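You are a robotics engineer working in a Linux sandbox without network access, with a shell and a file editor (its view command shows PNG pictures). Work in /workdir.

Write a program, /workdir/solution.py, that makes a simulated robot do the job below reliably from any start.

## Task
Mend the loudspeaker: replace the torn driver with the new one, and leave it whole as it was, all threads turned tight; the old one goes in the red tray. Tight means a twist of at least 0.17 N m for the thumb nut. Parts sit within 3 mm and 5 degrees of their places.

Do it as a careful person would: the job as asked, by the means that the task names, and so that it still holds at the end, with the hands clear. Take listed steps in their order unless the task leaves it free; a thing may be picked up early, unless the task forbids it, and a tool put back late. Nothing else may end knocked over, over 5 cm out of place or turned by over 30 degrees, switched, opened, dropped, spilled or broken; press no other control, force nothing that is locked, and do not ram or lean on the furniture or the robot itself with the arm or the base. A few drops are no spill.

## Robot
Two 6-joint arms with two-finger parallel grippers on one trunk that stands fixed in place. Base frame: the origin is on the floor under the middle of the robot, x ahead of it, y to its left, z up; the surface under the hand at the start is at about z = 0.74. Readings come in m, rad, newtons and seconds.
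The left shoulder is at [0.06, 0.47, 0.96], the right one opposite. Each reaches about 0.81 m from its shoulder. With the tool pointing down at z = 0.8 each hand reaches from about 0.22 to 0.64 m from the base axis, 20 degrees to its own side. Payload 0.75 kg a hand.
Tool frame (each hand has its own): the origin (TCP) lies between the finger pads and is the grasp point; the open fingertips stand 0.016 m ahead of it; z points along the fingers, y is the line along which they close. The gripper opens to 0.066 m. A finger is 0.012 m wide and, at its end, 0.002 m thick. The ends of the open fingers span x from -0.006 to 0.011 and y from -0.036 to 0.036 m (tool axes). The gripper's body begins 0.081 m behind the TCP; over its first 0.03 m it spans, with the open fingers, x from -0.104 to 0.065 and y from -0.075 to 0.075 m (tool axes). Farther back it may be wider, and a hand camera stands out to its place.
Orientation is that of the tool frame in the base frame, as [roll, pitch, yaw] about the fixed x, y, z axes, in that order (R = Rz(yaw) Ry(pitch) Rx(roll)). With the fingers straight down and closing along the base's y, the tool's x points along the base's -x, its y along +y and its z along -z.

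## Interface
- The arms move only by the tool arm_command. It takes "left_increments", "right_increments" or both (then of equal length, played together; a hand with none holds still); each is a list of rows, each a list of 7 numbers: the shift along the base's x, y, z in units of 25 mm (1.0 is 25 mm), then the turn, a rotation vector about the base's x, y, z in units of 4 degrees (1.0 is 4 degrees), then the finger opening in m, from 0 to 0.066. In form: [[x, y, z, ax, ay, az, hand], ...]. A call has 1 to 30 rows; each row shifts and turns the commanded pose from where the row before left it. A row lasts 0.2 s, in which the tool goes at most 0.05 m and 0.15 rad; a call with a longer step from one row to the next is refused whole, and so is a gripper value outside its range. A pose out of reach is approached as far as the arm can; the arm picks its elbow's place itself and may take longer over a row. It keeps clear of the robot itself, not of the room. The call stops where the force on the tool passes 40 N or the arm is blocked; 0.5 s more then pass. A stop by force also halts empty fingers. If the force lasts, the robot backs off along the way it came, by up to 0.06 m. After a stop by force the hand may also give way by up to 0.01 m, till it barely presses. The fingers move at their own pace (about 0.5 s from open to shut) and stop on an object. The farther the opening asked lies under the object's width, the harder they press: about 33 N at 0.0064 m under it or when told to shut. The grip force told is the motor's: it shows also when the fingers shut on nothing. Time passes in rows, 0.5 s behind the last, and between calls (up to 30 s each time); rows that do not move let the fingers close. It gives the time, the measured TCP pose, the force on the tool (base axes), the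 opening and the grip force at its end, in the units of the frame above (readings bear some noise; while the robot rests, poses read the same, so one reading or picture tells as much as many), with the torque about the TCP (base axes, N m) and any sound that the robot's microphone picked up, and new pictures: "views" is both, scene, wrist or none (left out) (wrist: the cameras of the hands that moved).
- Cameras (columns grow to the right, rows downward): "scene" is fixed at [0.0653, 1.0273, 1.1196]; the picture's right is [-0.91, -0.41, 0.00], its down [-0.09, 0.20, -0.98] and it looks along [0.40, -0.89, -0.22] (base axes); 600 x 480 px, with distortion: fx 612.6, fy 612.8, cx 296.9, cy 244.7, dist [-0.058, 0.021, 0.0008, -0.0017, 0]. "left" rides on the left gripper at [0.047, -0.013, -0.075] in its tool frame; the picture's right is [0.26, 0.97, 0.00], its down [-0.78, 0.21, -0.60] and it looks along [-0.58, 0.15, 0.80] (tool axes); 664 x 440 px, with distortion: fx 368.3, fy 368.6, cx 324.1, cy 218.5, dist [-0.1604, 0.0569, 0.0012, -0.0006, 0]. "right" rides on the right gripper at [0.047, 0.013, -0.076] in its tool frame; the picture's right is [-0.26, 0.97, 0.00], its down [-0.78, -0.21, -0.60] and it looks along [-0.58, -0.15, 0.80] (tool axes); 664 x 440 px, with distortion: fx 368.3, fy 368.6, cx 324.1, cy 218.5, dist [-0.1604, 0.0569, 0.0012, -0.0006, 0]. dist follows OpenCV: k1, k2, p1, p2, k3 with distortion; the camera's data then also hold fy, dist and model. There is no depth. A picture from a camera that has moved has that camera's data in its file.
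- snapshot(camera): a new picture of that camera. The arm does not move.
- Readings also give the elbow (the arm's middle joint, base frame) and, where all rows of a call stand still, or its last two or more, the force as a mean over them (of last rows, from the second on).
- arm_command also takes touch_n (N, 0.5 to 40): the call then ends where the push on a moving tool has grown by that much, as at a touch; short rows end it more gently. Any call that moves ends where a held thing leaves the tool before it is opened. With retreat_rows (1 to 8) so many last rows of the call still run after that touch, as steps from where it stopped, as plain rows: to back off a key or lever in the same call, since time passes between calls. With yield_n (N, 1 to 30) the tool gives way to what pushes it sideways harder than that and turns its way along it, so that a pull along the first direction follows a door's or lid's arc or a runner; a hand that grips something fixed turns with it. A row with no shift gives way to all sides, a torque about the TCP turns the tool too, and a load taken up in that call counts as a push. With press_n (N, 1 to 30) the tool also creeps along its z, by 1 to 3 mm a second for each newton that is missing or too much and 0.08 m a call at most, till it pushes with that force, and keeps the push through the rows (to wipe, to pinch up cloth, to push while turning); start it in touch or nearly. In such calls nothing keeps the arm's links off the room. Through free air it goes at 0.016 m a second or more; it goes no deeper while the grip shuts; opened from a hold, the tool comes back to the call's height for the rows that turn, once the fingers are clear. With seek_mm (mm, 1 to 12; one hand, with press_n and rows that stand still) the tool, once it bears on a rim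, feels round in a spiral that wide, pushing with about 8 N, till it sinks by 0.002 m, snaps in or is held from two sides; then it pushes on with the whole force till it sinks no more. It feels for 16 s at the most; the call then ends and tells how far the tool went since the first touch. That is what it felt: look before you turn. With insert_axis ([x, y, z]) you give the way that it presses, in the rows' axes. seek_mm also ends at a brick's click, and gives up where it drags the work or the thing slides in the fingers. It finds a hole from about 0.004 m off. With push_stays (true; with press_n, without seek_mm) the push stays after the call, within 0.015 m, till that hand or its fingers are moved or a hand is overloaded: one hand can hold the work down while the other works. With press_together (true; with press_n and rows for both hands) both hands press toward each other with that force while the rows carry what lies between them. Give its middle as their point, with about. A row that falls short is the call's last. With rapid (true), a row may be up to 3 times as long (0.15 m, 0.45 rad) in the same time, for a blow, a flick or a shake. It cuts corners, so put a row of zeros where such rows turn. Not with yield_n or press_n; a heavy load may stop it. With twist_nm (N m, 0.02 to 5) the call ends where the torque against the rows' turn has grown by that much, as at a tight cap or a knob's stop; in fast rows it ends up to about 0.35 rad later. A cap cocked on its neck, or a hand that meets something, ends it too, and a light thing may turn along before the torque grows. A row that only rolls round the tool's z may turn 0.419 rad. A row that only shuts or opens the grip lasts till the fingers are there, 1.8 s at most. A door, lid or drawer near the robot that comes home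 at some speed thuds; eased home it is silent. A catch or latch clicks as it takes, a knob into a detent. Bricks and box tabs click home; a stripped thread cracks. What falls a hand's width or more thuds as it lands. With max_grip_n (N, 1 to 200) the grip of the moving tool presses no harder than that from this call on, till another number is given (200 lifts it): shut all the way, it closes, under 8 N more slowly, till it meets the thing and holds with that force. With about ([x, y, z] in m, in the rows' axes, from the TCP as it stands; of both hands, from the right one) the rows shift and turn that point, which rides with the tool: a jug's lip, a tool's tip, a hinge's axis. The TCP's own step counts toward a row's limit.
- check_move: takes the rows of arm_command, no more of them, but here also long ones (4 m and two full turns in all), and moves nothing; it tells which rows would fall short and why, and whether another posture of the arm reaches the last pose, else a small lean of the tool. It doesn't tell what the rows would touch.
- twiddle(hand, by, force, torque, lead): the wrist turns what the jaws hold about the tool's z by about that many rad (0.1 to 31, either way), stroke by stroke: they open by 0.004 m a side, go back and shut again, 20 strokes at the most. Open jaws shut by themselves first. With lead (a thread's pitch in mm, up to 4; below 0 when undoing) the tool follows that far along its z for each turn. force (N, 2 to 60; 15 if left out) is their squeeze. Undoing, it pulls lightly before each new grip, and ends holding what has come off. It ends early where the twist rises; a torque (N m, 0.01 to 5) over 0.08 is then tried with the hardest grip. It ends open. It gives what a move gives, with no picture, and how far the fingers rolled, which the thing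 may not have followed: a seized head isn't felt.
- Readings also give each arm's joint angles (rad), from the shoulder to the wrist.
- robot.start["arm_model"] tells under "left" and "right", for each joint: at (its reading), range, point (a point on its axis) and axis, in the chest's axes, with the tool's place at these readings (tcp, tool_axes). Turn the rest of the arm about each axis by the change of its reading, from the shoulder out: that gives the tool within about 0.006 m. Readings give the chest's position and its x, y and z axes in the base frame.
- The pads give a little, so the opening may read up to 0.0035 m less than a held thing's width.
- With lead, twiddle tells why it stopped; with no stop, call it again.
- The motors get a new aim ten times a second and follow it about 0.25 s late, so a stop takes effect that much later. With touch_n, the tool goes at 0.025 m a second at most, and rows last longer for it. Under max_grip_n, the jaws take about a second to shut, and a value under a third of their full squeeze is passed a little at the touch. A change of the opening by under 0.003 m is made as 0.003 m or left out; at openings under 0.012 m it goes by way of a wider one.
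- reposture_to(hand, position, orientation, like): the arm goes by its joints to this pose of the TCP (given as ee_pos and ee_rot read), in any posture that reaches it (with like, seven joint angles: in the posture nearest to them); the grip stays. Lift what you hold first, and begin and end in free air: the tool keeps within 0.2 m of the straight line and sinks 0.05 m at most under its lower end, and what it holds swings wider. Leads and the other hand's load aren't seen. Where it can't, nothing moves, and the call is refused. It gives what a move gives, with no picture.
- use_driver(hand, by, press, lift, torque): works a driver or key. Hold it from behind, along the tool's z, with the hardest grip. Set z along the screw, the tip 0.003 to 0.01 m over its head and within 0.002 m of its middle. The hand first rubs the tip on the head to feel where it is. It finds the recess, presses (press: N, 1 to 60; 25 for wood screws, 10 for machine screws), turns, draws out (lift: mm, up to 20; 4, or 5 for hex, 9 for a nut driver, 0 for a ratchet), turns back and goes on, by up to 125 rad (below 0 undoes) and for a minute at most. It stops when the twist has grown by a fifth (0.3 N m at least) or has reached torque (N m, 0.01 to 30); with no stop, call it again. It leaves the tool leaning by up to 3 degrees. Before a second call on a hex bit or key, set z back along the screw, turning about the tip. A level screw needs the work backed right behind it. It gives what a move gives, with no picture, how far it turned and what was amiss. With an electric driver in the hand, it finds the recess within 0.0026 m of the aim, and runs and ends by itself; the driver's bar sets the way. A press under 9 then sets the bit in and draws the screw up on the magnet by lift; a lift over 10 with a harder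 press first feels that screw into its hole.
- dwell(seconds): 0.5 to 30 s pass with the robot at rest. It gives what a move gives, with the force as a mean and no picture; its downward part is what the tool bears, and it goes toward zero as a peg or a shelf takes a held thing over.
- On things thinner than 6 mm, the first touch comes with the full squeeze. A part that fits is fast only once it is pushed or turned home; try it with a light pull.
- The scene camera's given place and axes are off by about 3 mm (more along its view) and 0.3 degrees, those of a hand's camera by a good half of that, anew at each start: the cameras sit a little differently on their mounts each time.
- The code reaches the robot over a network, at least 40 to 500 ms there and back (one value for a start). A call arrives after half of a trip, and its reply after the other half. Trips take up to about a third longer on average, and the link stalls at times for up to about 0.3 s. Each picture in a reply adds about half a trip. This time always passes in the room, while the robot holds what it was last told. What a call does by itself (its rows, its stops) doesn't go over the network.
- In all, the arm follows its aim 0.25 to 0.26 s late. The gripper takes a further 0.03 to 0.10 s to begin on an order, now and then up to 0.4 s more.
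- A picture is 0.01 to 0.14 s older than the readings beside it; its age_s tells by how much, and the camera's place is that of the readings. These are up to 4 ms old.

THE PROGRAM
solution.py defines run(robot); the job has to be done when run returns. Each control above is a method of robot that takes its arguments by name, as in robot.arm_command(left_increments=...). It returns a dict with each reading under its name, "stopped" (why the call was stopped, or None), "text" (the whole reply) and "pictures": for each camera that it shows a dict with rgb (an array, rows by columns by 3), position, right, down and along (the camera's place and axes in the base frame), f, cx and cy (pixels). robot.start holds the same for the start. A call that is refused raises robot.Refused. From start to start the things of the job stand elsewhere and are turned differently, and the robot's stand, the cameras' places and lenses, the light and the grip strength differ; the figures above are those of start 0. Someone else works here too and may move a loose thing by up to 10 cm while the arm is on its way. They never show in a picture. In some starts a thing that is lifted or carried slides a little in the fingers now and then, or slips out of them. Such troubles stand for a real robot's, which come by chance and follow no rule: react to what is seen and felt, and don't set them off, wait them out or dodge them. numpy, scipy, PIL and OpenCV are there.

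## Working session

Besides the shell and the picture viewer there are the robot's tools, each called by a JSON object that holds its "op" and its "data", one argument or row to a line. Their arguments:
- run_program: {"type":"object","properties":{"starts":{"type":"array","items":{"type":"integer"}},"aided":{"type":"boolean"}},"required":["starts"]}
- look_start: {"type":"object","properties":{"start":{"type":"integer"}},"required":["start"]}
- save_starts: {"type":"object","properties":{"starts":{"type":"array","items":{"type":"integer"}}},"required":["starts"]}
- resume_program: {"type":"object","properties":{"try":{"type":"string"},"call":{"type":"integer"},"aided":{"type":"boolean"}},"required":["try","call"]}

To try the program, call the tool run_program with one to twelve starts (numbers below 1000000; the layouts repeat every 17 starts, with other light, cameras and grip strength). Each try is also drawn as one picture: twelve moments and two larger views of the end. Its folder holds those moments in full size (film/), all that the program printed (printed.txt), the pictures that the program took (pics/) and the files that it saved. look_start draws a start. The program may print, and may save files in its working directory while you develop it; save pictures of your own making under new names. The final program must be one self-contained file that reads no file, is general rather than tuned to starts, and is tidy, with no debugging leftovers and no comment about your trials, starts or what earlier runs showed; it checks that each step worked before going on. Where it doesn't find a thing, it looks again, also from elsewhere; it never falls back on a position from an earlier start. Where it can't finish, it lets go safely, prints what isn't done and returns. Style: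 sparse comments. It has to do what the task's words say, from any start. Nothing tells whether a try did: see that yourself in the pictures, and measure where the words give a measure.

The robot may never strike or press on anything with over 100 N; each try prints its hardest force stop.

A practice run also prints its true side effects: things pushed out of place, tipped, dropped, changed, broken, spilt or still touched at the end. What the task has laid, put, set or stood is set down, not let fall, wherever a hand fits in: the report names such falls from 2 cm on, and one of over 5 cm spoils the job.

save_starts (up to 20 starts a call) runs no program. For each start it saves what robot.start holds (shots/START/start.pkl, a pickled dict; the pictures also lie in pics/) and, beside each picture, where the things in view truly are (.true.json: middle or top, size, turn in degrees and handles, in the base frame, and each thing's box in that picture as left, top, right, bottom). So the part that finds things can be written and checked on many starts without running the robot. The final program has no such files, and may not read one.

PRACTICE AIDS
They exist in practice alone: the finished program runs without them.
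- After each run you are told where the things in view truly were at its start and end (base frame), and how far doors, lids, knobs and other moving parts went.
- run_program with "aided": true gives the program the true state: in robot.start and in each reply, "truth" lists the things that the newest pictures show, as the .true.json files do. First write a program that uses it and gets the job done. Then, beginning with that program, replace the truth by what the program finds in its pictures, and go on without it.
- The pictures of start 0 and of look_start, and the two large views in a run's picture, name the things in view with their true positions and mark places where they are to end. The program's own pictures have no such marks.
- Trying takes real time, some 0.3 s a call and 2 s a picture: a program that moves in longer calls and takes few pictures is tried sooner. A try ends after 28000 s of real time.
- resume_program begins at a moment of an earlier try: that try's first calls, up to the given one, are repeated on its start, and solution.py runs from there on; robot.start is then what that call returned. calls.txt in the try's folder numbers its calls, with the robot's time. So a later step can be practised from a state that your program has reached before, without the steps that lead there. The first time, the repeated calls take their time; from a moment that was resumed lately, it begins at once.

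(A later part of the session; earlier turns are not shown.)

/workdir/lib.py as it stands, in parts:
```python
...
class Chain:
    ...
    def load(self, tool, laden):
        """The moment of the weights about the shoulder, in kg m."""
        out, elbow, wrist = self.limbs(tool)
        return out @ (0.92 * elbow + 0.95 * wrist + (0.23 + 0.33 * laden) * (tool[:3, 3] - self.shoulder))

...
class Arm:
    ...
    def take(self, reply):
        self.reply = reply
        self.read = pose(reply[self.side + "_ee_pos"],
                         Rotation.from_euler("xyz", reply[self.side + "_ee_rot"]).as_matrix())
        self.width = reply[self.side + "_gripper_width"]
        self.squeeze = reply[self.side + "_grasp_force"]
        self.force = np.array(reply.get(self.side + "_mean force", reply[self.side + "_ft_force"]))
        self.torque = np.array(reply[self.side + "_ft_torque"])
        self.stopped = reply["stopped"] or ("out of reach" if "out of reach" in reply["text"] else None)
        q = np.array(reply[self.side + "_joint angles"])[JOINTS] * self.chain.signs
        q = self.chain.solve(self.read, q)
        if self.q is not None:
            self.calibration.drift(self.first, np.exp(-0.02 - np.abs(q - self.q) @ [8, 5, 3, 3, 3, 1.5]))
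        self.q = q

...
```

```bash
cd /workdir; ls runs/053_start66/ov | tr '\n' ' ' | tail -c 300; echo; grep -a "look #" runs/053_start66/log.txt | awk '{n=substr($2,2)+0; if (n>330 && n<530) print}' | cut -c1-170 | tail -40
```

```text
pg 0446.jpg 0448.jpg 0453.jpg 0455.jpg 0458.jpg 0460.jpg 0468.jpg 0477.jpg 0487.jpg 0496.jpg 0508.jpg 0513.jpg 0515.jpg 0517.jpg 0519.jpg 0521.jpg 0529.jpg 0531.jpg 0534.jpg 0538.jpg 0543.jpg 0546.jpg 0548.jpg 0550.jpg 0553.jpg 0555.jpg 0557.jpg 0560.jpg 0562.jpg 0564.jpg 0576.jpg 0590.jpg 0601.jpg 
  look #363 l 2.6s cab 0.84/120 jump [-0.01 -0.03 -0.01 |   0.31  -0.10  -0.02] ln:0.79/86 ls:0.75/30 rs:0.61/25 gg:0.66/1360 nd:0.70/448 
  look #373 l 2.1s cab 0.82/157 jump [ 0.08  0.06 -0.03 |  -0.05   0.02   0.07] ln:0.75/47 ls:0.56/12 rs:0.62/16 gg:0.69/1161 nd:0.75/483
  look #377 r 1.4s cab 0.67/338 jump [ 0.10  0.07  0.10 |  -0.30  -0.60   0.39] rn:0.75/131 rs:0.63/21 gg:0.79/683 nd:0.80/362
  look #383 r 2.1s cab 0.70/322 jump [ 0.18  0.05  0.02 |  -0.22  -0.12   0.31] rn:0.72/158 rs:0.51/9 gg:0.81/304 nd:0.84/219 
  look #385 r 1.8s cab 0.59/198 jump [-0.03  0.19 -0.28 |  -0.36  -0.21   0.36] ln:0.73/89 rn:0.71/160 rs:0.54/27 gg:0.72/613 nd:0.75/376 
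  look #389 r 1.7s cab 0.63/197 jump [ 0.00  0.02 -0.14 |   0.05  -0.20   0.49] ln:0.68/74 rn:0.73/161 rs:0.66/28 gg:0.71/605 nd:0.75/391 
  look #394 r 1.9s cab 0.63/166 jump [-0.05  0.05 -0.08 |   0.13  -0.10  -0.11] ln:0.62/55 rn:0.75/158 rs:0.52/28 gg:0.71/605 nd:0.74/392 
  look #396 r 2.5s cab 0.63/210 jump [ 0.05  0.12  0.11 |  -0.16   0.49   0.15] ln:0.76/92 rn:0.72/160 rs:0.53/25 gg:0.71/666 nd:0.74/347 
  look #400 r 1.8s cab 0.65/184 jump [-0.06  0.01 -0.01 |  -0.23  -0.37   0.10] ln:0.60/59 rn:0.73/157 rs:0.64/30 gg:0.71/600 nd:0.76/388 
  look #406 r 2.3s cab 0.64/172 jump [-0.03  0.02 -0.21 |   0.27  -0.18   0.15] ln:0.53/50 rn:0.75/160 rs:0.65/28 gg:0.71/590 nd:0.75/384 
  look #408 r 2.2s cab 0.64/196 jump [-0.02  0.07  0.07 |  -0.57   0.17   0.33] ln:0.73/82 rn:0.71/157 rs:0.54/28 gg:0.71/600 nd:0.75/397 
  look #412 r 2.1s cab 0.64/181 jump [ 0.03  0.04 -0.02 |   0.01   0.26   0.75] ln:0.53/50 rn:0.74/158 rs:0.57/27 gg:0.70/563 nd:0.76/380 
  look #418 r 2.5s cab 0.64/173 jump [ 0.01 -0.01 -0.12 |  -0.23  -0.46   0.59] ln:0.54/34 rn:0.76/161 rs:0.60/30 gg:0.70/596 nd:0.75/392 
  look #423 r 2.2s cab 0.70/304 jump [ 0.04  0.03 -0.02 |   0.21   1.45  -0.06] rn:0.76/166 ls:0.54/4 rs:0.71/28 gg:0.73/622 nd:0.74/326 turns 5.38
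  look #425 r 2.3s cab 0.69/309 jump [-0.02 -0.00  0.16 |   0.02  -0.42  -0.24] rn:0.76/164 rs:0.70/28 gg:0.73/620 nd:0.75/325 turns 5.05
  look #428 r 2.6s cab 0.67/306 jump [ 0.01  0.07  0.06 |   0.06   0.02  -0.41] rn:0.76/172 ls:0.50/4 rs:0.68/31 gg:0.72/628 nd:0.71/311 turns 4.70
  look #431 r 2.0s cab 0.69/298 jump [ 0.07 -0.00 -0.17 |   0.03  -0.11   0.13] rn:0.75/171 rs:0.67/31 gg:0.73/604 nd:0.72/330 turns 4.42
  look #433 r 1.9s cab 0.68/302 jump [-0.09 -0.02  0.00 |  -0.23  -0.26  -0.07] rn:0.76/164 rs:0.64/30 gg:0.72/606 nd:0.73/332 turns 4.20
  look #435 r 2.1s cab 0.67/298 jump [-0.03  0.03  0.04 |  -0.21  -0.13  -0.70] rn:0.75/163 rs:0.65/29 gg:0.72/604 nd:0.73/329 turns 3.54
  look #437 r 2.9s cab 0.68/299 jump [ 0.05 -0.01 -0.20 |   0.41  -0.17   0.66] rn:0.76/164 ls:0.53/3 rs:0.62/30 gg:0.72/607 nd:0.74/331 turns 3.57
  look #440 r 2.6s cab 0.66/294 jump [ 0.03 -0.03  0.26 |   0.07  -0.09   0.11] rn:0.77/173 rs:0.66/32 gg:0.72/614 nd:0.69/332 turns 3.13
  look #442 r 1.8s cab 0.66/295 jump [-0.03  0.00 -0.03 |  -0.10  -0.19  -0.02] rn:0.76/172 rs:0.66/32 gg:0.72/615 nd:0.70/331 turns 2.86
  look #444 r 2.3s cab 0.67/296 jump [ 0.05 -0.03 -0.00 |   0.27   0.08   0.18] rn:0.74/168 rs:0.68/31 gg:0.72/610 nd:0.71/332 turns 2.45
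  look #446 r 1.9s cab 0.68/295 jump [ 0.01  0.01  0.17 |  -0.16  -0.29  -0.00] rn:0.78/168 rs:0.69/31 gg:0.72/607 nd:0.72/335 turns 2.10
  look #448 r 2.2s cab 0.66/296 jump [-0.04  0.01  0.17 |  -0.01  -0.17  -0.04] rn:0.77/170 rs:0.69/34 gg:0.73/608 nd:0.70/326 turns 1.81
  look #453 r 2.4s cab 0.67/295 jump [-0.02  0.09 -0.13 |  -0.01  -0.40   0.13] rn:0.76/169 rs:0.67/32 gg:0.72/606 nd:0.70/337 turns 1.47
  look #455 r 2.4s cab 0.67/298 jump [ 0.07 -0.05 -0.11 |   0.35   0.34   0.21] rn:0.77/165 rs:0.64/32 gg:0.73/605 nd:0.71/336 turns 1.07
  look #458 r 1.8s cab 0.69/291 jump [-0.04  0.06  0.34 |  -0.23  -0.78  -0.20] rn:0.77/162 rs:0.68/30 gg:0.73/567 nd:0.73/339 turns 0.75
  look #460 r 1.9s cab 0.67/291 jump [ 0.07 -0.05  0.19 |   1.10   0.23   0.22] rn:0.75/162 rs:0.70/31 gg:0.72/576 nd:0.70/334 turns 0.43
  look #468 r 2.5s cab 0.84/118 jump [ 0.00  0.03  0.26 |  -0.63  -0.78   0.08] rn:0.71/169 ls:0.59/24 rs:0.50/22 gg:0.65/644 nd:0.75/444 turns 0.41
  look #477 r 2.2s cab 0.85/150 jump [-0.03  0.08  0.05 |  -0.01  -0.20   0.15] rn:0.71/164 ls:0.54/28 rs:0.52/20 gg:0.67/734 nd:0.74/330 turns 0.19
  look #487 r 2.7s cab 0.85/160 jump [ 0.02  0.04  0.21 |   0.16  -0.44   0.28] rn:0.72/169 ls:0.55/31 rs:0.62/21 gg:0.67/659 nd:0.74/334 turns -0.01
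  look #496 r 2.1s cab 0.85/160 jump [ 0.02  0.07  0.11 |  -0.11  -0.10   0.25] rn:0.73/169 ls:0.53/29 rs:0.55/21 gg:0.67/631 nd:0.73/339 turns -0.12
  look #508 r 2.0s cab 0.85/129 jump [ 0.02 -0.02  0.06 |   0.32  -0.04  -0.03] rn:0.73/164 ls:0.57/22 rs:0.52/23 gg:0.66/649 nd:0.76/435 turns -0.11
  look #513 l 2.8s cab 0.69/314 jump [-0.06  0.02  0.05 |  -0.05  -0.13   0.19] ln:0.27/131 ls:0.61/15 gg:0.80/734 nd:0.80/278
  look #515 l 1.6s cab 0.70/317 jump [-0.01  0.04 -0.04 |  -0.13   0.02  -0.02] ls:0.55/14 gg:0.79/697 nd:0.80/261
  look #517 l 1.9s cab 0.66/310 jump [ 0.07  0.02  0.08 |  -0.17  -0.56   0.16] rn:0.78/70 ls:0.69/22 rs:0.70/9 gg:0.80/999 nd:0.80/434
  look #519 l 2.3s cab 0.65/310 jump [ 0.02 -0.02 -0.00 |  -0.09  -0.07  -0.01] rn:0.79/74 ls:0.58/20 rs:0.66/7 gg:0.80/1032 nd:0.82/424
  look #521 l 2.1s cab 0.70/317 jump [-0.07  0.00 -0.10 |   0.03   0.08   0.19] ln:0.72/121 ls:0.54/16 gg:0.80/755 nd:0.79/289
  look #529 l 1.8s cab 0.71/338 jump [-0.03  0.09 -0.07 |  -0.10  -0.14  -0.18] ln:0.74/166 gg:0.81/397 nd:0.79/111 
```

View /workdir/runs/053_start66/ov/0513.jpg

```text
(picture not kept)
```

```bash
cd /workdir; cat > t60.py <<'E'
import sys,pickle,glob,numpy as np,collections
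for d in sorted(glob.glob(f'runs/{sys.argv[1]}_*')):
    f=open(d+'/rec.pkl','rb'); recs=[]
    try:
        while True: recs.append(pickle.load(f))
    except EOFError: pass
    sounds=collections.Counter()
    strokes=[];cur=None
    for n,(name,k,r) in enumerate(recs):
        for l in r['text'].split('\n'):
            if any(w in l.lower() for w in('sound','thud','crack','click','microph')): sounds[l[:70]]+=1
        h=next((x[:-11] for x in k if x.endswith('_increments')),None)
        if not h: continue
        rows=np.array(k[h+'_increments'])
        roll=np.abs(rows[:,:3]).max()<1e-3 and (rows[:,6]==0).all() and np.abs(rows[:,3:6]).max()>0 and len(rows)<=2
        if roll:
            if cur is None: cur=(h,n,[]); strokes.append(cur)
            cur[2].append(r[h+'_ft_torque'][2])
        else: cur=None
    print(d[5:],dict(sounds))
    for h in 'right','left':
        S=[s for s in strokes if s[0]==h and len(s[2])>1]
        if S: print('   ',h,len(S),'free %.2f'%np.median(S[0][2]),'last',S[-1][2][-7:])
E
python3 t60.py 053
```

```text
053_start59 {}
    right 8 free 0.03 last [0.06, 0.22, 0.24, 0.27, 0.31, 0.29]
053_start60 {}
    right 3 free 0.02 last [0.21, 0.32, 0.23, 0.18, 0.09, 0.3, 0.35]
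    left 3 free 0.01 last [-0.01, 0.12, 0.13, 0.15, 0.29, 0.33, 0.37]
053_start61 {}
    right 2 free 0.03 last [0.08, 0.14, 0.22, 0.28, 0.3, 0.32, 0.33]
    left 2 free 0.03 last [0.1, 0.19, 0.11, 0.22, 0.29, 0.32, 0.31]
053_start62 {}
    right 3 free 0.03 last [0.09, 0.27, 0.33, 0.34]
    left 3 free 0.04 last [0.05, 0.21, 0.25, 0.29, 0.26, 0.29, 0.41]
053_start63 {}
    right 3 free -0.04 last [0.07, 0.12, 0.15, 0.18, 0.26, 0.29, 0.35]
    left 3 free 0.03 last [0.09, 0.15, 0.13, 0.27, 0.25, 0.36, 0.27]
053_start64 {}
    right 3 free 0.03 last [0.11, 0.34, 0.32]
    left 4 free -0.01 last [0.09, 0.16, 0.18, 0.24, 0.3, 0.31, 0.37]
053_start65 {}
    right 3 free 0.02 last [0.31, 0.33]
    left 4 free 0.04 last [0.08, 0.08, 0.21, 0.29, 0.29, 0.38]
053_start66 {}
    right 5 free 0.03 last [0.07, 0.05, 0.14, 0.21, 0.23, 0.32, 0.34]
    left 3 free 0.03 last [0.13, 0.09, 0.19, 0.1, 0.26, 0.31, 0.32]
053_start67 {}
    left 6 free 0.03 last [0.09, 0.1, 0.18, 0.24, 0.29, 0.29, 0.32]
053_start68 {}
    right 2 free 0.03 last [0.05, 0.08, 0.16, 0.23, 0.28, 0.32, 0.36]
    left 3 free 0.03 last [0.14, 0.17, 0.29, 0.31, 0.36]
053_start69 {}
    right 3 free 0.04 last [0.05, 0.08, 0.11, 0.18, 0.25, 0.31, 0.34]
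    left 4 free 0.04 last [0.11, 0.15, 0.26, 0.29, 0.29, 0.27, 0.24]
053_start70 {}
    right 2 free 0.04 last [0.01, 0.04, 0.14, 0.21, 0.27, 0.28, 0.35]
    left 2 free 0.02 last [0.0, 0.07, 0.16, 0.16, 0.23, 0.31, 0.32]
```

View /workdir/runs/053_start68/film.png

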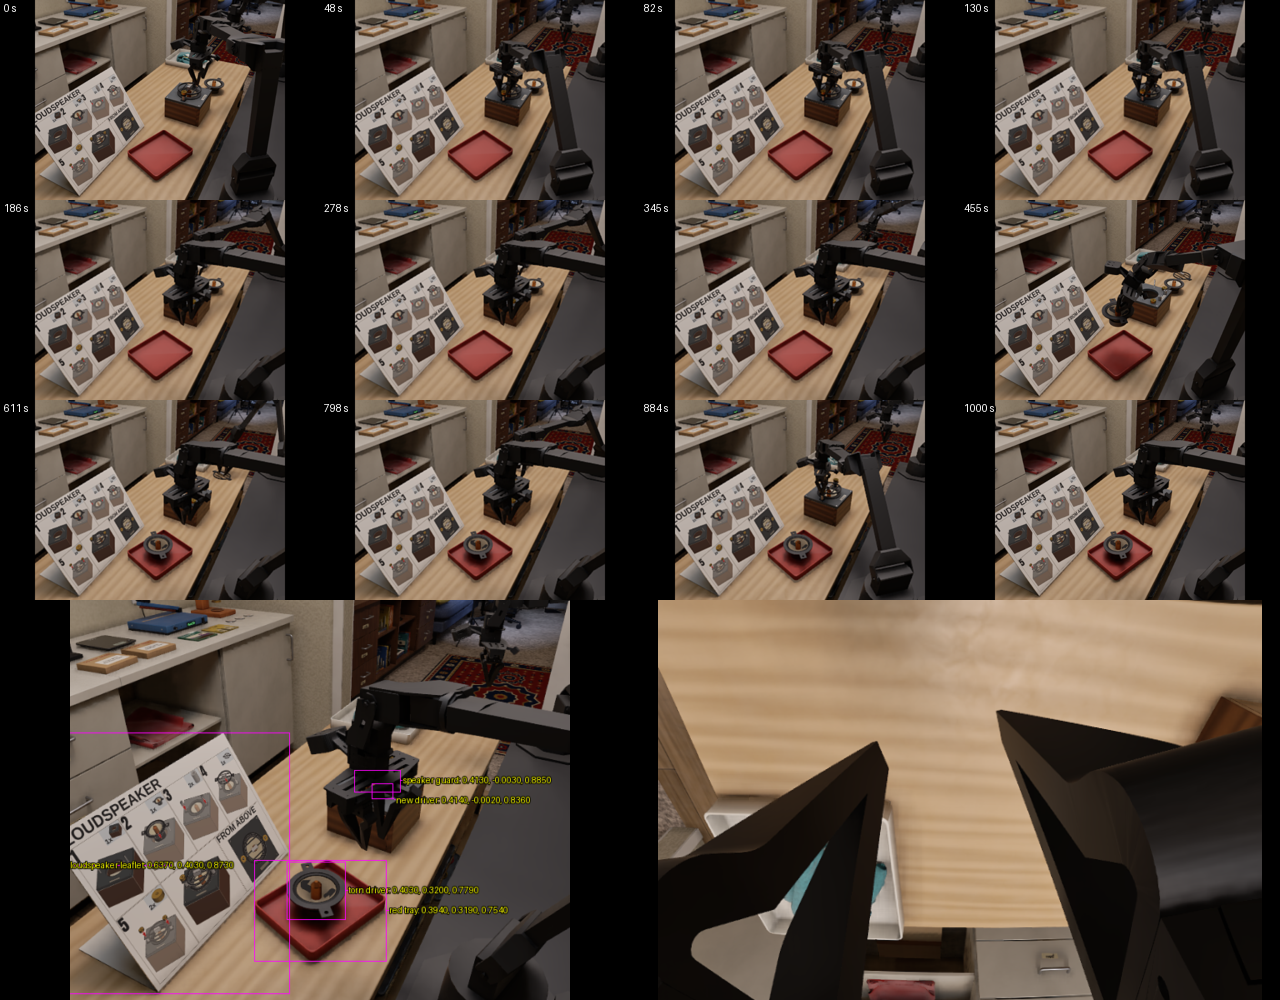

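```bash
cd /workdir; cat build.py; head -20 lib.py; python3 - <<'E'
import ast,re,collections
src=open('lib.py').read(); t=ast.parse(src)
names=collections.Counter(re.findall(r'[A-Za-z_][A-Za-z_0-9]*',src))
for n in ast.walk(t):
    if isinstance(n,(ast.FunctionDef,ast.ClassDef)) and names[n.name]<2: print('unused def',n.name)
    if isinstance(n,ast.Name) and isinstance(n.ctx,ast.Store) and names[n.id]<2: print('unused var',n.id,n.lineno)
    if isinstance(n,ast.Attribute) and isinstance(n.ctx,ast.Store):
        loads=sum(isinstance(m,ast.Attribute) and m.attr==n.attr and isinstance(m.ctx,ast.Load) for m in ast.walk(t))
        if not loads: print('unused attr',n.attr,n.lineno)
    if isinstance(n,ast.FunctionDef):
        used={m.id for m in ast.walk(n) if isinstance(m,ast.Name) and isinstance(m.ctx,ast.Load)}
        for a in n.args.args:
            if a.arg not in used and a.arg!='self': print('unused arg',n.name,a.arg)
        for m in ast.walk(n):
            if isinstance(m,ast.Name) and isinstance(m.ctx,ast.Store) and m.id not in used and m.id!='_': print('unused local',n.name,m.id)
print([i+1 for i,l in enumerate(src.split('\n')) if len(l)>120 or l!=l.rstrip()])
print(re.findall(r'.*(?:open\(|pickle|truth|imwrite|import |print\().*',src))
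E
head -5 runs/039_start17/calls.txt; ls runs/039_start17
```

```text
import glob
def build():
    return ''.join(open(f).read() for f in sorted(glob.glob('/workdir/src/*.py')))
if __name__=='__main__':
    open('/workdir/lib.py','w').write(build())
from contextlib import suppress
from copy import copy
from itertools import chain

import cv2
import numpy as np
from scipy.spatial import ConvexHull
from scipy.spatial.transform import Rotation

MM = 0.001
DEG = np.pi / 180
X, Y, Z = np.eye(3)


# ---------------------------------------------------------------- rigid poses

def turn(vector):
    return cv2.Rodrigues(np.asarray(vector, float))[0]


unused def run
unused attr reply 900
unused attr squeeze 904
[]
['from contextlib import suppress', 'from copy import copy', 'from itertools import chain', 'import cv2', 'import numpy as np', 'from scipy.spatial import ConvexHull', 'from scipy.spatial.transform import Rotation', '                print(f"Trying again, as {trouble}")', '        print("The loudspeaker is mended and the torn driver is in the red tray.")', '        print(f"Stopped, as {trouble}. Not done: {\', \'.join(words for words, _, _ in left)}.")']
1 6.4 s reposture_to
2 7.7 s reposture_to
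3 10.5 s arm_command
4 11.0 s snapshot
5 13.2 s arm_command
calls.txt
film
film.png
pics
printed.txt
solution.py
```

```bash
cd /workdir; grep -n "copy(" lib.py; grep -n "\.reply\|\.squeeze" lib.py; python3 - <<'E'
import re
p='src/d_arm.py'; s=open(p).read()
s=s.replace("        self.reply = reply\n","").replace('        self.squeeze = reply[self.side + "_grasp_force"]\n',"")
open(p,'w').write(s)
p='src/a_geom.py'; s=open(p).read()
if 'copy(' not in open('lib.py').read(): s=s.replace("from copy import copy\n","")
s='''"""Replaces a loudspeaker's torn driver.

The parts are found by fitting their shapes to the edges in the pictures. The same fits calibrate the arms.
"""
'''+s
open(p,'w').write(s)
E
python3 build.py && cp lib.py solution.py && python3 -c "import solution; print('ok')" && cp solution.py v/final_054.py && head -16 solution.py && grep -n "#" solution.py && wc -l solution.py
```

```text
900:        self.reply = reply
904:        self.squeeze = reply[self.side + "_grasp_force"]
ok
"""Replaces a loudspeaker's torn driver.

The parts are found by fitting their shapes to the edges in the pictures. The same fits calibrate the arms.
"""
from contextlib import suppress
from itertools import chain

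import cv2
import numpy as np
from scipy.spatial import ConvexHull
from scipy.spatial.transform import Rotation

MM = 0.001
DEG = np.pi / 180
X, Y, Z = np.eye(3)

18:# ---------------------------------------------------------------- rigid poses
90:# ---------------------------------------------------------------- the parts' shapes (given in mm)
335:# ---------------------------------------------------------------- pictures and fitting shapes to them
738:# ---------------------------------------------------------------- the arms
1162:# ---------------------------------------------------------------- what is where
1391:# ---------------------------------------------------------------- moving the parts
1481:    # ------------------------------------------------------------ choosing a grasp
1536:    # ------------------------------------------------------------ picking and placing
1694:# ---------------------------------------------------------------- the job
1813:    # ------------------------------------------------------------ the steps
2032 solution.py
```

{"op": "run_program", "data": {
  "starts": [71,72,73,74,75,76,77,78,79,80,81,82]
}}

```text
start 71: the program ran to its end; ended at 1011 s after 563 calls; force stops 0; side effects: none; picture: runs/054_start71/film.png
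truly, at the start (base frame, m): new driver middle [0.486, -0.301, 0.774], turned 96.0 degrees; spacer sleeve middle [0.46, 0.017, 0.865], turned -90.0 degrees; spacer sleeve middle [0.46, -0.117, 0.865], turned -90.0 degrees; speaker guard middle [0.46, -0.05, 0.885], turned -90.0 degrees; thumb nut middle [0.46, 0.017, 0.888], turned -90.0 degrees; thumb nut middle [0.46, -0.117, 0.888], turned -90.0 degrees; torn driver middle [0.46, -0.05, 0.836], turned -90.0 degrees; red tray top [0.399, 0.231, 0.745], turned -94.0 degrees; loudspeaker cabinet middle [0.46, -0.05, 0.816], turned -90.0 degrees; lamp jewel middle [0.348, -0.23, 0.585], turned -90.0 degrees; fuse cap middle [0.348, -0.15, 0.587], turned -90.0 degrees
truly, at the end (base frame, m): new driver middle [0.465, -0.046, 0.836], turned 92.0 degrees; spacer sleeve middle [0.462, 0.022, 0.865], turned -70.0 degrees; spacer sleeve middle [0.468, -0.113, 0.865], turned -79.0 degrees; speaker guard middle [0.465, -0.047, 0.885], turned -87.0 degrees; thumb nut middle [0.462, 0.021, 0.888], turned -171.0 degrees; thumb nut middle [0.468, -0.113, 0.888], turned 48.0 degrees; torn driver middle [0.392, 0.229, 0.779], turned -120.0 degrees; red tray middle [0.399, 0.231, 0.754], turned -94.0 degrees
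The loudspeaker is mended and the torn driver is in the red tray.

start 72: the program ran to its end; ended at 1032 s after 534 calls; force stops 0; side effects: none; picture: runs/054_start72/film.png
truly, at the start (base frame, m): new driver middle [0.392, -0.318, 0.774], turned 91.0 degrees; spacer sleeve middle [0.41, 0.017, 0.865], turned -90.0 degrees; spacer sleeve middle [0.41, -0.117, 0.865], turned -90.0 degrees; speaker guard middle [0.41, -0.05, 0.885], turned -90.0 degrees; thumb nut middle [0.41, 0.017, 0.888], turned -90.0 degrees; thumb nut middle [0.41, -0.117, 0.888], turned -90.0 degrees; torn driver middle [0.41, -0.05, 0.836], turned -90.0 degrees; red tray top [0.357, 0.248, 0.745], turned -91.0 degrees; loudspeaker cabinet middle [0.41, -0.05, 0.816], turned -90.0 degrees; red tray middle [0.357, 0.248, 0.754], turned -91.0 degrees
truly, at the end (base frame, m): new driver middle [0.421, -0.055, 0.836], turned 93.0 degrees; spacer sleeve middle [0.418, 0.012, 0.865], turned -101.0 degrees; spacer sleeve middle [0.425, -0.122, 0.865], turned -87.0 degrees; speaker guard middle [0.421, -0.054, 0.885], turned -87.0 degrees; thumb nut middle [0.417, 0.013, 0.888], turned 94.0 degrees; thumb nut middle [0.424, -0.121, 0.888], turned 121.0 degrees; torn driver middle [0.358, 0.236, 0.779], turned -135.0 degrees; red tray top [0.357, 0.248, 0.745], turned -91.0 degrees; red tray middle [0.357, 0.248, 0.754], turned -91.0 degrees; loudspeaker cabinet middle [0.42, -0.054, 0.816], turned -87.0 degrees; loudspeaker leaflet middle [0.671, 0.359, 0.873], turned -88.0 degrees
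The loudspeaker is mended and the torn driver is in the red tray.

start 73: the program ran to its end; ended at 946 s after 529 calls; force stops 0; side effects: none; picture: runs/054_start73/film.png
truly, at the start (base frame, m): new driver middle [0.397, -0.36, 0.774], turned -41.0 degrees; spacer sleeve middle [0.41, 0.017, 0.865], turned -90.0 degrees; spacer sleeve middle [0.41, -0.117, 0.865], turned -90.0 degrees; speaker guard middle [0.41, -0.05, 0.885], turned -90.0 degrees; thumb nut middle [0.41, 0.017, 0.888], turned -90.0 degrees; thumb nut middle [0.41, -0.117, 0.888], turned -90.0 degrees; torn driver middle [0.41, -0.05, 0.836], turned -90.0 degrees; red tray top [0.376, 0.216, 0.745], turned -79.0 degrees; loudspeaker cabinet middle [0.41, -0.05, 0.816], turned -90.0 degrees; red tray middle [0.376, 0.216, 0.754], turned -79.0 degrees
truly, at the end (base frame, m): new driver middle [0.423, -0.055, 0.836], turned -90.0 degrees; spacer sleeve middle [0.423, 0.013, 0.865], turned -104.0 degrees; spacer sleeve middle [0.424, -0.121, 0.865], turned -82.0 degrees; speaker guard middle [0.424, -0.055, 0.885], turned -90.0 degrees; thumb nut middle [0.423, 0.013, 0.888], turned 113.0 degrees; thumb nut middle [0.424, -0.121, 0.888], turned 118.0 degrees; torn driver middle [0.382, 0.234, 0.779], turned -60.0 degrees; red tray top [0.377, 0.216, 0.745], turned -79.0 degrees; red tray middle [0.377, 0.216, 0.754], turned -79.0 degrees; loudspeaker leaflet middle [0.636, 0.334, 0.873], turned -83.0 degrees; loudspeaker cabinet middle [0.423, -0.054, 0.816], turned -90.0 degrees
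Trying again, as the new driver is not where it should be
The loudspeaker is mended and the torn driver is in the red tray.

start 74: the program ran to its end; ended at 1069 s after 578 calls; force stops 0; side effects: none; picture: runs/054_start74/film.png
truly, at the start (base frame, m): new driver middle [0.438, -0.335, 0.774], turned 97.0 degrees; spacer sleeve middle [0.46, 0.017, 0.865], turned -90.0 degrees; spacer sleeve middle [0.46, -0.117, 0.865], turned -90.0 degrees; speaker guard middle [0.46, -0.05, 0.885], turned -90.0 degrees; thumb nut middle [0.46, 0.017, 0.888], turned -90.0 degrees; thumb nut middle [0.46, -0.117, 0.888], turned -90.0 degrees; torn driver middle [0.46, -0.05, 0.836], turned -90.0 degrees; red tray top [0.444, 0.258, 0.745], turned -105.0 degrees
truly, at the end (base frame, m): new driver middle [0.47, -0.044, 0.836], turned 83.0 degrees; spacer sleeve middle [0.478, 0.022, 0.865], turned -124.0 degrees; spacer sleeve middle [0.462, -0.111, 0.865], turned -115.0 degrees; speaker guard middle [0.471, -0.045, 0.885], turned -97.0 degrees; thumb nut middle [0.478, 0.022, 0.888], turned -131.0 degrees; thumb nut middle [0.462, -0.111, 0.888], turned 78.0 degrees; torn driver middle [0.449, 0.264, 0.779], turned -121.0 degrees; red tray top [0.444, 0.258, 0.745], turned -105.0 degrees; red tray middle [0.444, 0.258, 0.754], turned -105.0 degrees
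Trying again, as the left arm fell short: stopped in row 1 (left hand): the held thing left the tool; the commanded pose is now the measured one
The loudspeaker is mended and the torn driver is in the red tray.

start 75: the program ran to its end; ended at 1012 s after 510 calls; force stops 0; side effects: none; picture: runs/054_start75/film.png
truly, at the start (base frame, m): new driver middle [0.403, -0.27, 0.774], turned 21.0 degrees; spacer sleeve middle [0.41, 0.067, 0.865], turned -90.0 degrees; spacer sleeve middle [0.41, -0.067, 0.865], turned -90.0 degrees; speaker guard middle [0.41, 0.0, 0.885], turned -90.0 degrees; thumb nut middle [0.41, 0.067, 0.888], turned -90.0 degrees; thumb nut middle [0.41, -0.067, 0.888], turned -90.0 degrees; torn driver middle [0.41, 0.0, 0.836], turned -90.0 degrees; red tray top [0.366, 0.314, 0.745], turned -104.0 degrees; loudspeaker cabinet middle [0.41, 0.0, 0.816], turned -90.0 degrees; red tray middle [0.366, 0.314, 0.754], turned -104.0 degrees
truly, at the end (base frame, m): new driver middle [0.417, -0.003, 0.836], turned 93.0 degrees; spacer sleeve middle [0.414, 0.066, 0.865], turned -87.0 degrees; spacer sleeve middle [0.421, -0.069, 0.865], turned -86.0 degrees; speaker guard middle [0.417, -0.002, 0.885], turned -87.0 degrees; thumb nut middle [0.413, 0.065, 0.888], turned 79.0 degrees; thumb nut middle [0.42, -0.069, 0.888], turned 69.0 degrees; torn driver middle [0.36, 0.312, 0.779], turned -46.0 degrees; red tray middle [0.368, 0.313, 0.754], turned -104.0 degrees; loudspeaker leaflet middle [0.658, 0.432, 0.873], turned -96.0 degrees
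The loudspeaker is mended and the torn driver is in the red tray.

start 76: the program ran to its end; ended at 1212 s after 638 calls; force stops 0; side effects: none; picture: runs/054_start76/film.png
truly, at the start (base frame, m): new driver middle [0.511, -0.33, 0.774], turned -94.0 degrees; spacer sleeve middle [0.51, -0.033, 0.865], turned -90.0 degrees; spacer sleeve middle [0.51, -0.167, 0.865], turned -90.0 degrees; speaker guard middle [0.51, -0.1, 0.885], turned -90.0 degrees; thumb nut middle [0.51, -0.033, 0.888], turned -90.0 degrees; thumb nut middle [0.51, -0.167, 0.888], turned -90.0 degrees; torn driver middle [0.51, -0.1, 0.836], turned -90.0 degrees; red tray top [0.471, 0.215, 0.745], turned -73.0 degrees; red tray middle [0.471, 0.215, 0.754], turned -73.0 degrees; loudspeaker cabinet middle [0.51, -0.1, 0.816], turned -90.0 degrees; preamp valve middle [0.398, 0.095, 0.608], turned -102.0 degrees; preamp valve middle [0.398, 0.015, 0.608], turned -82.0 degrees; preamp valve middle [0.398, 0.175, 0.608], turned -81.0 degrees
truly, at the end (base frame, m): new driver middle [0.517, -0.09, 0.836], turned -90.0 degrees; spacer sleeve middle [0.517, -0.157, 0.865], turned -86.0 degrees; speaker guard middle [0.516, -0.091, 0.885], turned -89.0 degrees; thumb nut middle [0.516, -0.023, 0.888], turned 24.0 degrees; torn driver middle [0.478, 0.219, 0.779], turned -75.0 degrees; red tray top [0.471, 0.215, 0.745], turned -73.0 degrees; red tray middle [0.471, 0.215, 0.754], turned -73.0 degrees
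The loudspeaker is mended and the torn driver is in the red tray.

start 77: the program ran to its end; ended at 906 s after 526 calls; force stops 0; side effects: none; picture: runs/054_start77/film.png
truly, at the start (base frame, m): new driver middle [0.421, -0.3, 0.774], turned -26.0 degrees; spacer sleeve middle [0.46, 0.067, 0.865], turned -90.0 degrees; spacer sleeve middle [0.46, -0.067, 0.865], turned -90.0 degrees; speaker guard middle [0.46, 0.0, 0.885], turned -90.0 degrees; thumb nut middle [0.46, 0.067, 0.888], turned -90.0 degrees; thumb nut middle [0.46, -0.067, 0.888], turned -90.0 degrees; torn driver middle [0.46, 0.0, 0.836], turned -90.0 degrees; red tray top [0.448, 0.309, 0.745], turned -100.0 degrees; loudspeaker cabinet middle [0.46, 0.0, 0.816], turned -90.0 degrees; red tray middle [0.448, 0.309, 0.754], turned -100.0 degrees; preamp valve middle [0.348, 0.275, 0.608], turned -81.0 degrees
truly, at the end (base frame, m): new driver middle [0.472, -0.001, 0.836], turned -89.0 degrees; spacer sleeve middle [0.471, 0.066, 0.865], turned -89.0 degrees; spacer sleeve middle [0.473, -0.068, 0.865], turned -64.0 degrees; speaker guard middle [0.472, -0.002, 0.885], turned -89.0 degrees; thumb nut middle [0.47, 0.066, 0.888], turned 141.0 degrees; thumb nut middle [0.472, -0.068, 0.888], turned 123.0 degrees; torn driver middle [0.443, 0.311, 0.779], turned -45.0 degrees; red tray top [0.448, 0.309, 0.745], turned -100.0 degrees; red tray middle [0.448, 0.309, 0.754], turned -100.0 degrees; preamp valve middle [0.348, 0.275, 0.608], turned -81.0 degrees
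The loudspeaker is mended and the torn driver is in the red tray.

start 78: the program ran to its end; ended at 1013 s after 504 calls; force stops 0; side effects: none; picture: runs/054_start78/film.png
truly, at the start (base frame, m): new driver middle [0.357, -0.221, 0.774], turned 81.0 degrees; spacer sleeve middle [0.41, 0.117, 0.865], turned -90.0 degrees; spacer sleeve middle [0.41, -0.017, 0.865], turned -90.0 degrees; speaker guard middle [0.41, 0.05, 0.885], turned -90.0 degrees; thumb nut middle [0.41, 0.117, 0.888], turned -90.0 degrees; thumb nut middle [0.41, -0.017, 0.888], turned -90.0 degrees; torn driver middle [0.41, 0.05, 0.836], turned -90.0 degrees; red tray top [0.389, 0.35, 0.745], turned -70.0 degrees; loudspeaker cabinet middle [0.41, 0.05, 0.816], turned -90.0 degrees; red tray middle [0.389, 0.35, 0.754], turned -70.0 degrees
truly, at the end (base frame, m): new driver middle [0.418, 0.047, 0.836], turned 92.0 degrees; spacer sleeve middle [0.416, 0.115, 0.865], turned -89.0 degrees; spacer sleeve middle [0.42, -0.02, 0.865], turned -89.0 degrees; speaker guard middle [0.418, 0.049, 0.885], turned -88.0 degrees; thumb nut middle [0.416, 0.115, 0.888], turned 127.0 degrees; thumb nut middle [0.42, -0.019, 0.888], turned 176.0 degrees; torn driver middle [0.391, 0.348, 0.779], turned -61.0 degrees; red tray top [0.389, 0.35, 0.745], turned -70.0 degrees; red tray middle [0.389, 0.35, 0.754], turned -70.0 degrees; loudspeaker leaflet middle [0.641, 0.491, 0.873], turned -88.0 degrees; loudspeaker cabinet middle [0.418, 0.048, 0.816], turned -89.0 degrees
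The loudspeaker is mended and the torn driver is in the red tray.

start 79: the program ran to its end; ended at 903 s after 521 calls; force stops 0; side effects: none; picture: runs/054_start79/film.png
truly, at the start (base frame, m): new driver middle [0.4, -0.275, 0.774], turned -121.0 degrees; spacer sleeve middle [0.41, 0.017, 0.865], turned -90.0 degrees; spacer sleeve middle [0.41, -0.117, 0.865], turned -90.0 degrees; speaker guard middle [0.41, -0.05, 0.885], turned -90.0 degrees; thumb nut middle [0.41, 0.017, 0.888], turned -90.0 degrees; thumb nut middle [0.41, -0.117, 0.888], turned -90.0 degrees; torn driver middle [0.41, -0.05, 0.836], turned -90.0 degrees; red tray top [0.353, 0.231, 0.745], turned -84.0 degrees; loudspeaker cabinet middle [0.41, -0.05, 0.816], turned -90.0 degrees; red tray middle [0.353, 0.231, 0.754], turned -84.0 degrees; loudspeaker leaflet middle [0.638, 0.355, 0.873], turned -100.0 degrees
truly, at the end (base frame, m): new driver middle [0.422, -0.049, 0.836], turned -91.0 degrees; spacer sleeve middle [0.423, 0.019, 0.865], turned -64.0 degrees; speaker guard middle [0.422, -0.049, 0.885], turned -90.0 degrees; thumb nut middle [0.422, 0.019, 0.888], turned 97.0 degrees; thumb nut middle [0.421, -0.115, 0.888], turned 102.0 degrees; torn driver middle [0.349, 0.233, 0.779], turned -135.0 degrees; red tray top [0.353, 0.231, 0.745], turned -84.0 degrees; red tray middle [0.353, 0.231, 0.754], turned -84.0 degrees; loudspeaker leaflet middle [0.638, 0.355, 0.873], turned -100.0 degrees
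The loudspeaker is mended and the torn driver is in the red tray.

start 80: the program ran to its end; ended at 876 s after 531 calls; force stops 0; side effects: none; picture: runs/054_start80/film.png
truly, at the start (base frame, m): new driver middle [0.389, -0.266, 0.774], turned -72.0 degrees; spacer sleeve middle [0.41, 0.067, 0.865], turned -90.0 degrees; spacer sleeve middle [0.41, -0.067, 0.865], turned -90.0 degrees; speaker guard middle [0.41, 0.0, 0.885], turned -90.0 degrees; thumb nut middle [0.41, 0.067, 0.888], turned -90.0 degrees; thumb nut middle [0.41, -0.067, 0.888], turned -90.0 degrees; torn driver middle [0.41, 0.0, 0.836], turned -90.0 degrees; red tray top [0.389, 0.311, 0.745], turned -110.0 degrees; loudspeaker cabinet middle [0.41, 0.0, 0.816], turned -90.0 degrees; red tray middle [0.389, 0.311, 0.754], turned -110.0 degrees
truly, at the end (base frame, m): new driver middle [0.416, -0.001, 0.836], turned -90.0 degrees; spacer sleeve middle [0.416, 0.067, 0.865], turned -97.0 degrees; speaker guard middle [0.417, -0.001, 0.885], turned -89.0 degrees; thumb nut middle [0.416, 0.067, 0.888], turned 128.0 degrees; thumb nut middle [0.417, -0.067, 0.888], turned 101.0 degrees; torn driver middle [0.405, 0.369, 0.779], turned -121.0 degrees; red tray middle [0.392, 0.31, 0.754], turned -110.0 degrees; loudspeaker leaflet middle [0.648, 0.446, 0.873], turned -85.0 degrees; amplifier chassis middle [0.37, 0.505, 0.624], turned -90.0 degrees
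The loudspeaker is mended and the torn driver is in the red tray.

start 81: the program ran to its end; ended at 951 s after 520 calls; force stops 0; side effects: none; picture: runs/054_start81/film.png
truly, at the start (base frame, m): new driver middle [0.392, -0.276, 0.774], turned 51.0 degrees; spacer sleeve middle [0.41, 0.067, 0.865], turned -90.0 degrees; spacer sleeve middle [0.41, -0.067, 0.865], turned -90.0 degrees; speaker guard middle [0.41, 0.0, 0.885], turned -90.0 degrees; thumb nut middle [0.41, 0.067, 0.888], turned -90.0 degrees; thumb nut middle [0.41, -0.067, 0.888], turned -90.0 degrees; torn driver middle [0.41, 0.0, 0.836], turned -90.0 degrees; red tray top [0.38, 0.281, 0.745], turned -100.0 degrees; red tray middle [0.38, 0.281, 0.754], turned -100.0 degrees; loudspeaker cabinet middle [0.41, 0.0, 0.816], turned -90.0 degrees; loudspeaker leaflet middle [0.637, 0.411, 0.873], turned -93.0 degrees
truly, at the end (base frame, m): new driver middle [0.418, 0.003, 0.836], turned 83.0 degrees; spacer sleeve middle [0.424, 0.069, 0.865], turned -73.0 degrees; spacer sleeve middle [0.411, -0.065, 0.865], turned -100.0 degrees; speaker guard middle [0.417, 0.002, 0.885], turned -96.0 degrees; thumb nut middle [0.425, 0.068, 0.888], turned 111.0 degrees; thumb nut middle [0.411, -0.065, 0.888], turned 122.0 degrees; torn driver middle [0.381, 0.287, 0.779], turned -135.0 degrees; red tray top [0.381, 0.281, 0.745], turned -100.0 degrees; red tray middle [0.381, 0.281, 0.754], turned -100.0 degrees; loudspeaker leaflet middle [0.637, 0.411, 0.873], turned -93.0 degrees
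Trying again, as the right arm fell short: stopped in row 6 (right hand): the held thing left the tool; the commanded pose is now the measured one
The loudspeaker is mended and the torn driver is in the red tray.

start 82: the program ran to its end; ended at 985 s after 562 calls; force stops 0; side effects: none; picture: runs/054_start82/film.png
truly, at the start (base frame, m): new driver middle [0.414, -0.267, 0.774], turned -119.0 degrees; spacer sleeve middle [0.46, 0.017, 0.865], turned -90.0 degrees; spacer sleeve middle [0.46, -0.117, 0.865], turned -90.0 degrees; speaker guard middle [0.46, -0.05, 0.885], turned -90.0 degrees; thumb nut middle [0.46, 0.017, 0.888], turned -90.0 degrees; thumb nut middle [0.46, -0.117, 0.888], turned -90.0 degrees; torn driver middle [0.46, -0.05, 0.836], turned -90.0 degrees; red tray top [0.415, 0.228, 0.745], turned -99.0 degrees; loudspeaker cabinet middle [0.46, -0.05, 0.816], turned -90.0 degrees; red tray middle [0.415, 0.228, 0.754], turned -99.0 degrees
truly, at the end (base frame, m): new driver middle [0.465, -0.045, 0.836], turned -94.0 degrees; spacer sleeve middle [0.47, 0.022, 0.865], turned -112.0 degrees; speaker guard middle [0.465, -0.044, 0.885], turned -94.0 degrees; thumb nut middle [0.47, 0.022, 0.888], turned 69.0 degrees; thumb nut middle [0.461, -0.111, 0.888], turned 72.0 degrees; torn driver middle [0.418, 0.226, 0.779], turned -60.0 degrees; red tray middle [0.415, 0.228, 0.754], turned -99.0 degrees; loudspeaker leaflet middle [0.676, 0.368, 0.873], turned -90.0 degrees
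The loudspeaker is mended and the torn driver is in the red tray.
```

View /workdir/runs/054_start80/film.png

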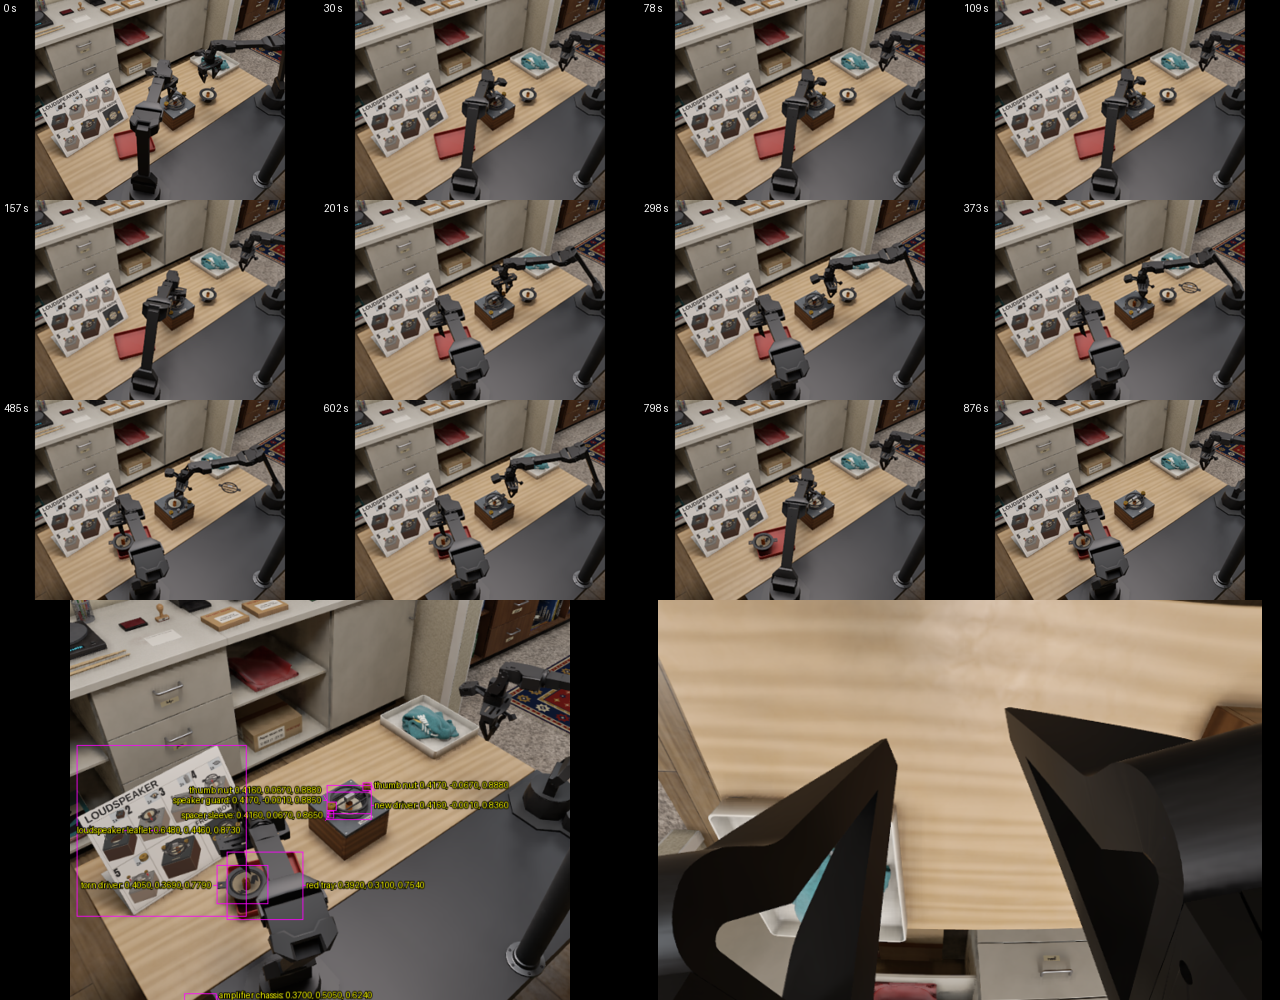

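```bash
cd /workdir; ls runs/054_start80/pics | grep -v json | tr '\n' ' ' | cut -c1-3000; echo; ls runs/054_start76/pics | grep -v json | tail -5; cat mont.py; cat viz.py | head -50
```

```text
000_left.png 000_right.png 000_scene.png 005_right.png 006_right.png 012_left.png 014_left.png 016_left.png 022_left.png 025_left.png 028_left.png 031_left.png 034_left.png 037_left.png 040_left.png 043_left.png 046_left.png 049_left.png 052_left.png 056_left.png 059_left.png 064_left.png 071_left.png 074_left.png 082_left.png 086_right.png 089_right.png 091_right.png 095_right.png 097_right.png 101_right.png 104_right.png 108_right.png 111_right.png 114_right.png 117_right.png 120_right.png 124_right.png 127_right.png 130_right.png 132_right.png 137_right.png 143_right.png 145_right.png 152_right.png 154_right.png 157_right.png 165_right.png 167_right.png 175_right.png 181_left.png 190_left.png 193_left.png 200_left.png 204_right.png 213_right.png 215_right.png 222_right.png 223_scene.png 227_left.png 239_left.png 243_left.png 244_scene.png 252_left.png 254_scene.png 257_right.png 259_right.png 266_right.png 271_right.png 277_right.png 289_right.png 296_right.png 300_right.png 310_right.png 312_right.png 319_right.png 323_right.png 332_right.png 336_left.png 344_left.png 346_left.png 350_left.png 360_left.png 366_left.png 369_right.png 371_right.png 379_right.png 382_right.png 386_right.png 395_right.png 404_right.png 407_right.png 413_right.png 415_right.png 418_right.png 429_right.png 434_right.png 437_right.png 439_right.png 441_right.png 445_right.png 447_right.png 450_right.png 452_right.png 455_right.png 457_right.png 469_right.png 483_right.png 488_left.png 494_left.png 496_left.png 500_left.png 506_left.png 511_left.png 513_left.png 515_left.png 517_left.png 519_left.png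 523_left.png 525_left.png 528_left.png 531_left.png 534_left.png 549_left.png 563_left.png 575_left.png 

644_right.png
652_right.png
660_right.png
672_right.png
685_right.png
import sys,cv2,numpy as np
def mont(out,files,cols=2,scale=1.0,crop=None):
    ims=[]
    for f in files:
        im=cv2.imread(f) if isinstance(f,str) else f
        if crop: im=im[crop[1]:crop[3],crop[0]:crop[2]]
        if ims and not crop: im=cv2.resize(im,(ims[0].shape[1],ims[0].shape[0]))
        else: im=cv2.resize(im,None,fx=scale,fy=scale,interpolation=cv2.INTER_CUBIC if scale>1 else cv2.INTER_AREA)
        im=im.copy()
        if isinstance(f,str): cv2.putText(im,f.split('/')[-1][:-4],(3,im.shape[0]-5),0,0.45,(0,255,0),1)
        ims.append(im)
    while len(ims)%cols: ims.append(np.zeros_like(ims[0]))
    cv2.imwrite(out,np.vstack([np.hstack(ims[i:i+cols]) for i in range(0,len(ims),cols)]))
if __name__=='__main__':
    crop=None; a=sys.argv[1:]
    if a[3].count(',')==3: crop=list(map(int,a.pop(3).split(',')))
    mont(a[0],a[3:],int(a[1]),float(a[2]),crop)
from lib import *
import pickle
from mont import mont
np.set_printoptions(suppress=True,linewidth=200,precision=3)
def overlay(fit,k=0,scale=2,gamma=0.6,crop=None):
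    pic,cam,_=fit.views[k]
    im=(255*(pic.rgb[:,:,::-1]/255.)**gamma).astype(np.uint8); 
    cs,_=cv2.findContours(pic.covered,cv2.RETR_LIST,cv2.CHAIN_APPROX_NONE); im=im.copy(); cv2.drawContours(im,cs,-1,(255,100,0),1)
    im=cv2.resize(im,None,fx=scale,fy=scale,interpolation=cv2.INTER_CUBIC)
    for c,n,o in fit.outlines():
        if o.picture is not pic: continue
        o.search(3); m,a=o.misses(fit.between(c,n),1.0)
        for (u,v),g in zip(o.pixels,a):
            cv2.circle(im,(int(((u+.5)*scale-.5)*16),int(((v+.5)*scale-.5)*16)),12 if scale<3 else 18,(0,255,0) if g>0.25 else (0,0,255),-1,cv2.LINE_AA,4)
    if crop: im=im[int(crop[1]*scale):int(crop[3]*scale),int(crop[0]*scale):int(crop[2]*scale)]
    return im
def tool(r,h): return pose(r[h+'_ee_pos'],Rotation.from_euler('xyz',r[h+'_ee_rot']).as_matrix())
def f6(T): v=six_of(T); return '[%5.2f %5.2f %5.2f | %6.2f %6.2f %6.2f]'%(*(v[:3]/DEG),*(v[3:]/MM))
def heat(views,curve,A,B,occl=True):
    """views: (pic, part_in_camera, occluders); curve(a,b)->(points,tangents) in mm"""
    H=np.zeros((len(B),len(A))); N=H.copy()
    pts=[[curve(a,b) for a in A] for b in B]
    P=np.array([[c[0] for c in row] for row in pts])*MM; Tn=np.array([[c[1] for c in row] for row in pts])
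    sh=P.shape[:3]; P=P.reshape(-1,3); Tn=Tn.reshape(-1,3)
    for pic,T,oc in views:
        Pc=apply(T,P); px=pic.project(Pc); n=unit(pic.project(Pc+Tn@T[:3,:3].T*1e-4)-px)[:,::-1]*[1,-1]
        ok=pic.shows(Pc)
        for s,w in oc:
            l=inv(w); ok[ok]=~s.hides(l[:3,3],apply(l,Pc[ok]))
        def smp(q): 
            q=q.reshape(sh[0]*sh[1],sh[2],2); return pic.sample(pic.soft,q)
        g=(np.sqrt(((smp(px+.5*n)-smp(px-.5*n))**2).mean(2))/(smp(px+2*n)+smp(px-2*n)).mean(2)*2).reshape(-1); g=g/(g+.15)
        H+=(g*ok).reshape(sh).sum(2); N+=ok.reshape(sh).sum(2)
    return H/(N+0.02*N.max()+1e-9)
def peaks(H,A,B,n=10):
    from scipy.ndimage import maximum_filter,gaussian_filter
    H=gaussian_filter(H,0.7); m=(H==maximum_filter(H,5)); idx=sorted(zip(-H[m],*np.nonzero(m)))[:n]
    return ' '.join('(%.1f,%.1f:%.2f)'%(A[j],B[i],-v) for v,i,j in sorted(idx,key=lambda t:t[2]))
def ring(r,z,x=0,y=0,n=40):
    a=np.linspace(0,2*np.pi,n,endpoint=False)+.03; return np.c_[x+r*np.cos(a),y+r*np.sin(a),z+0*a],np.c_[-np.sin(a),np.cos(a),0*a]
def seg(a,b,n=10):
    a=np.array(a,float);b=np.array(b,float); return np.linspace(a,b,n),np.tile(unit(b-a),(n,1))
```

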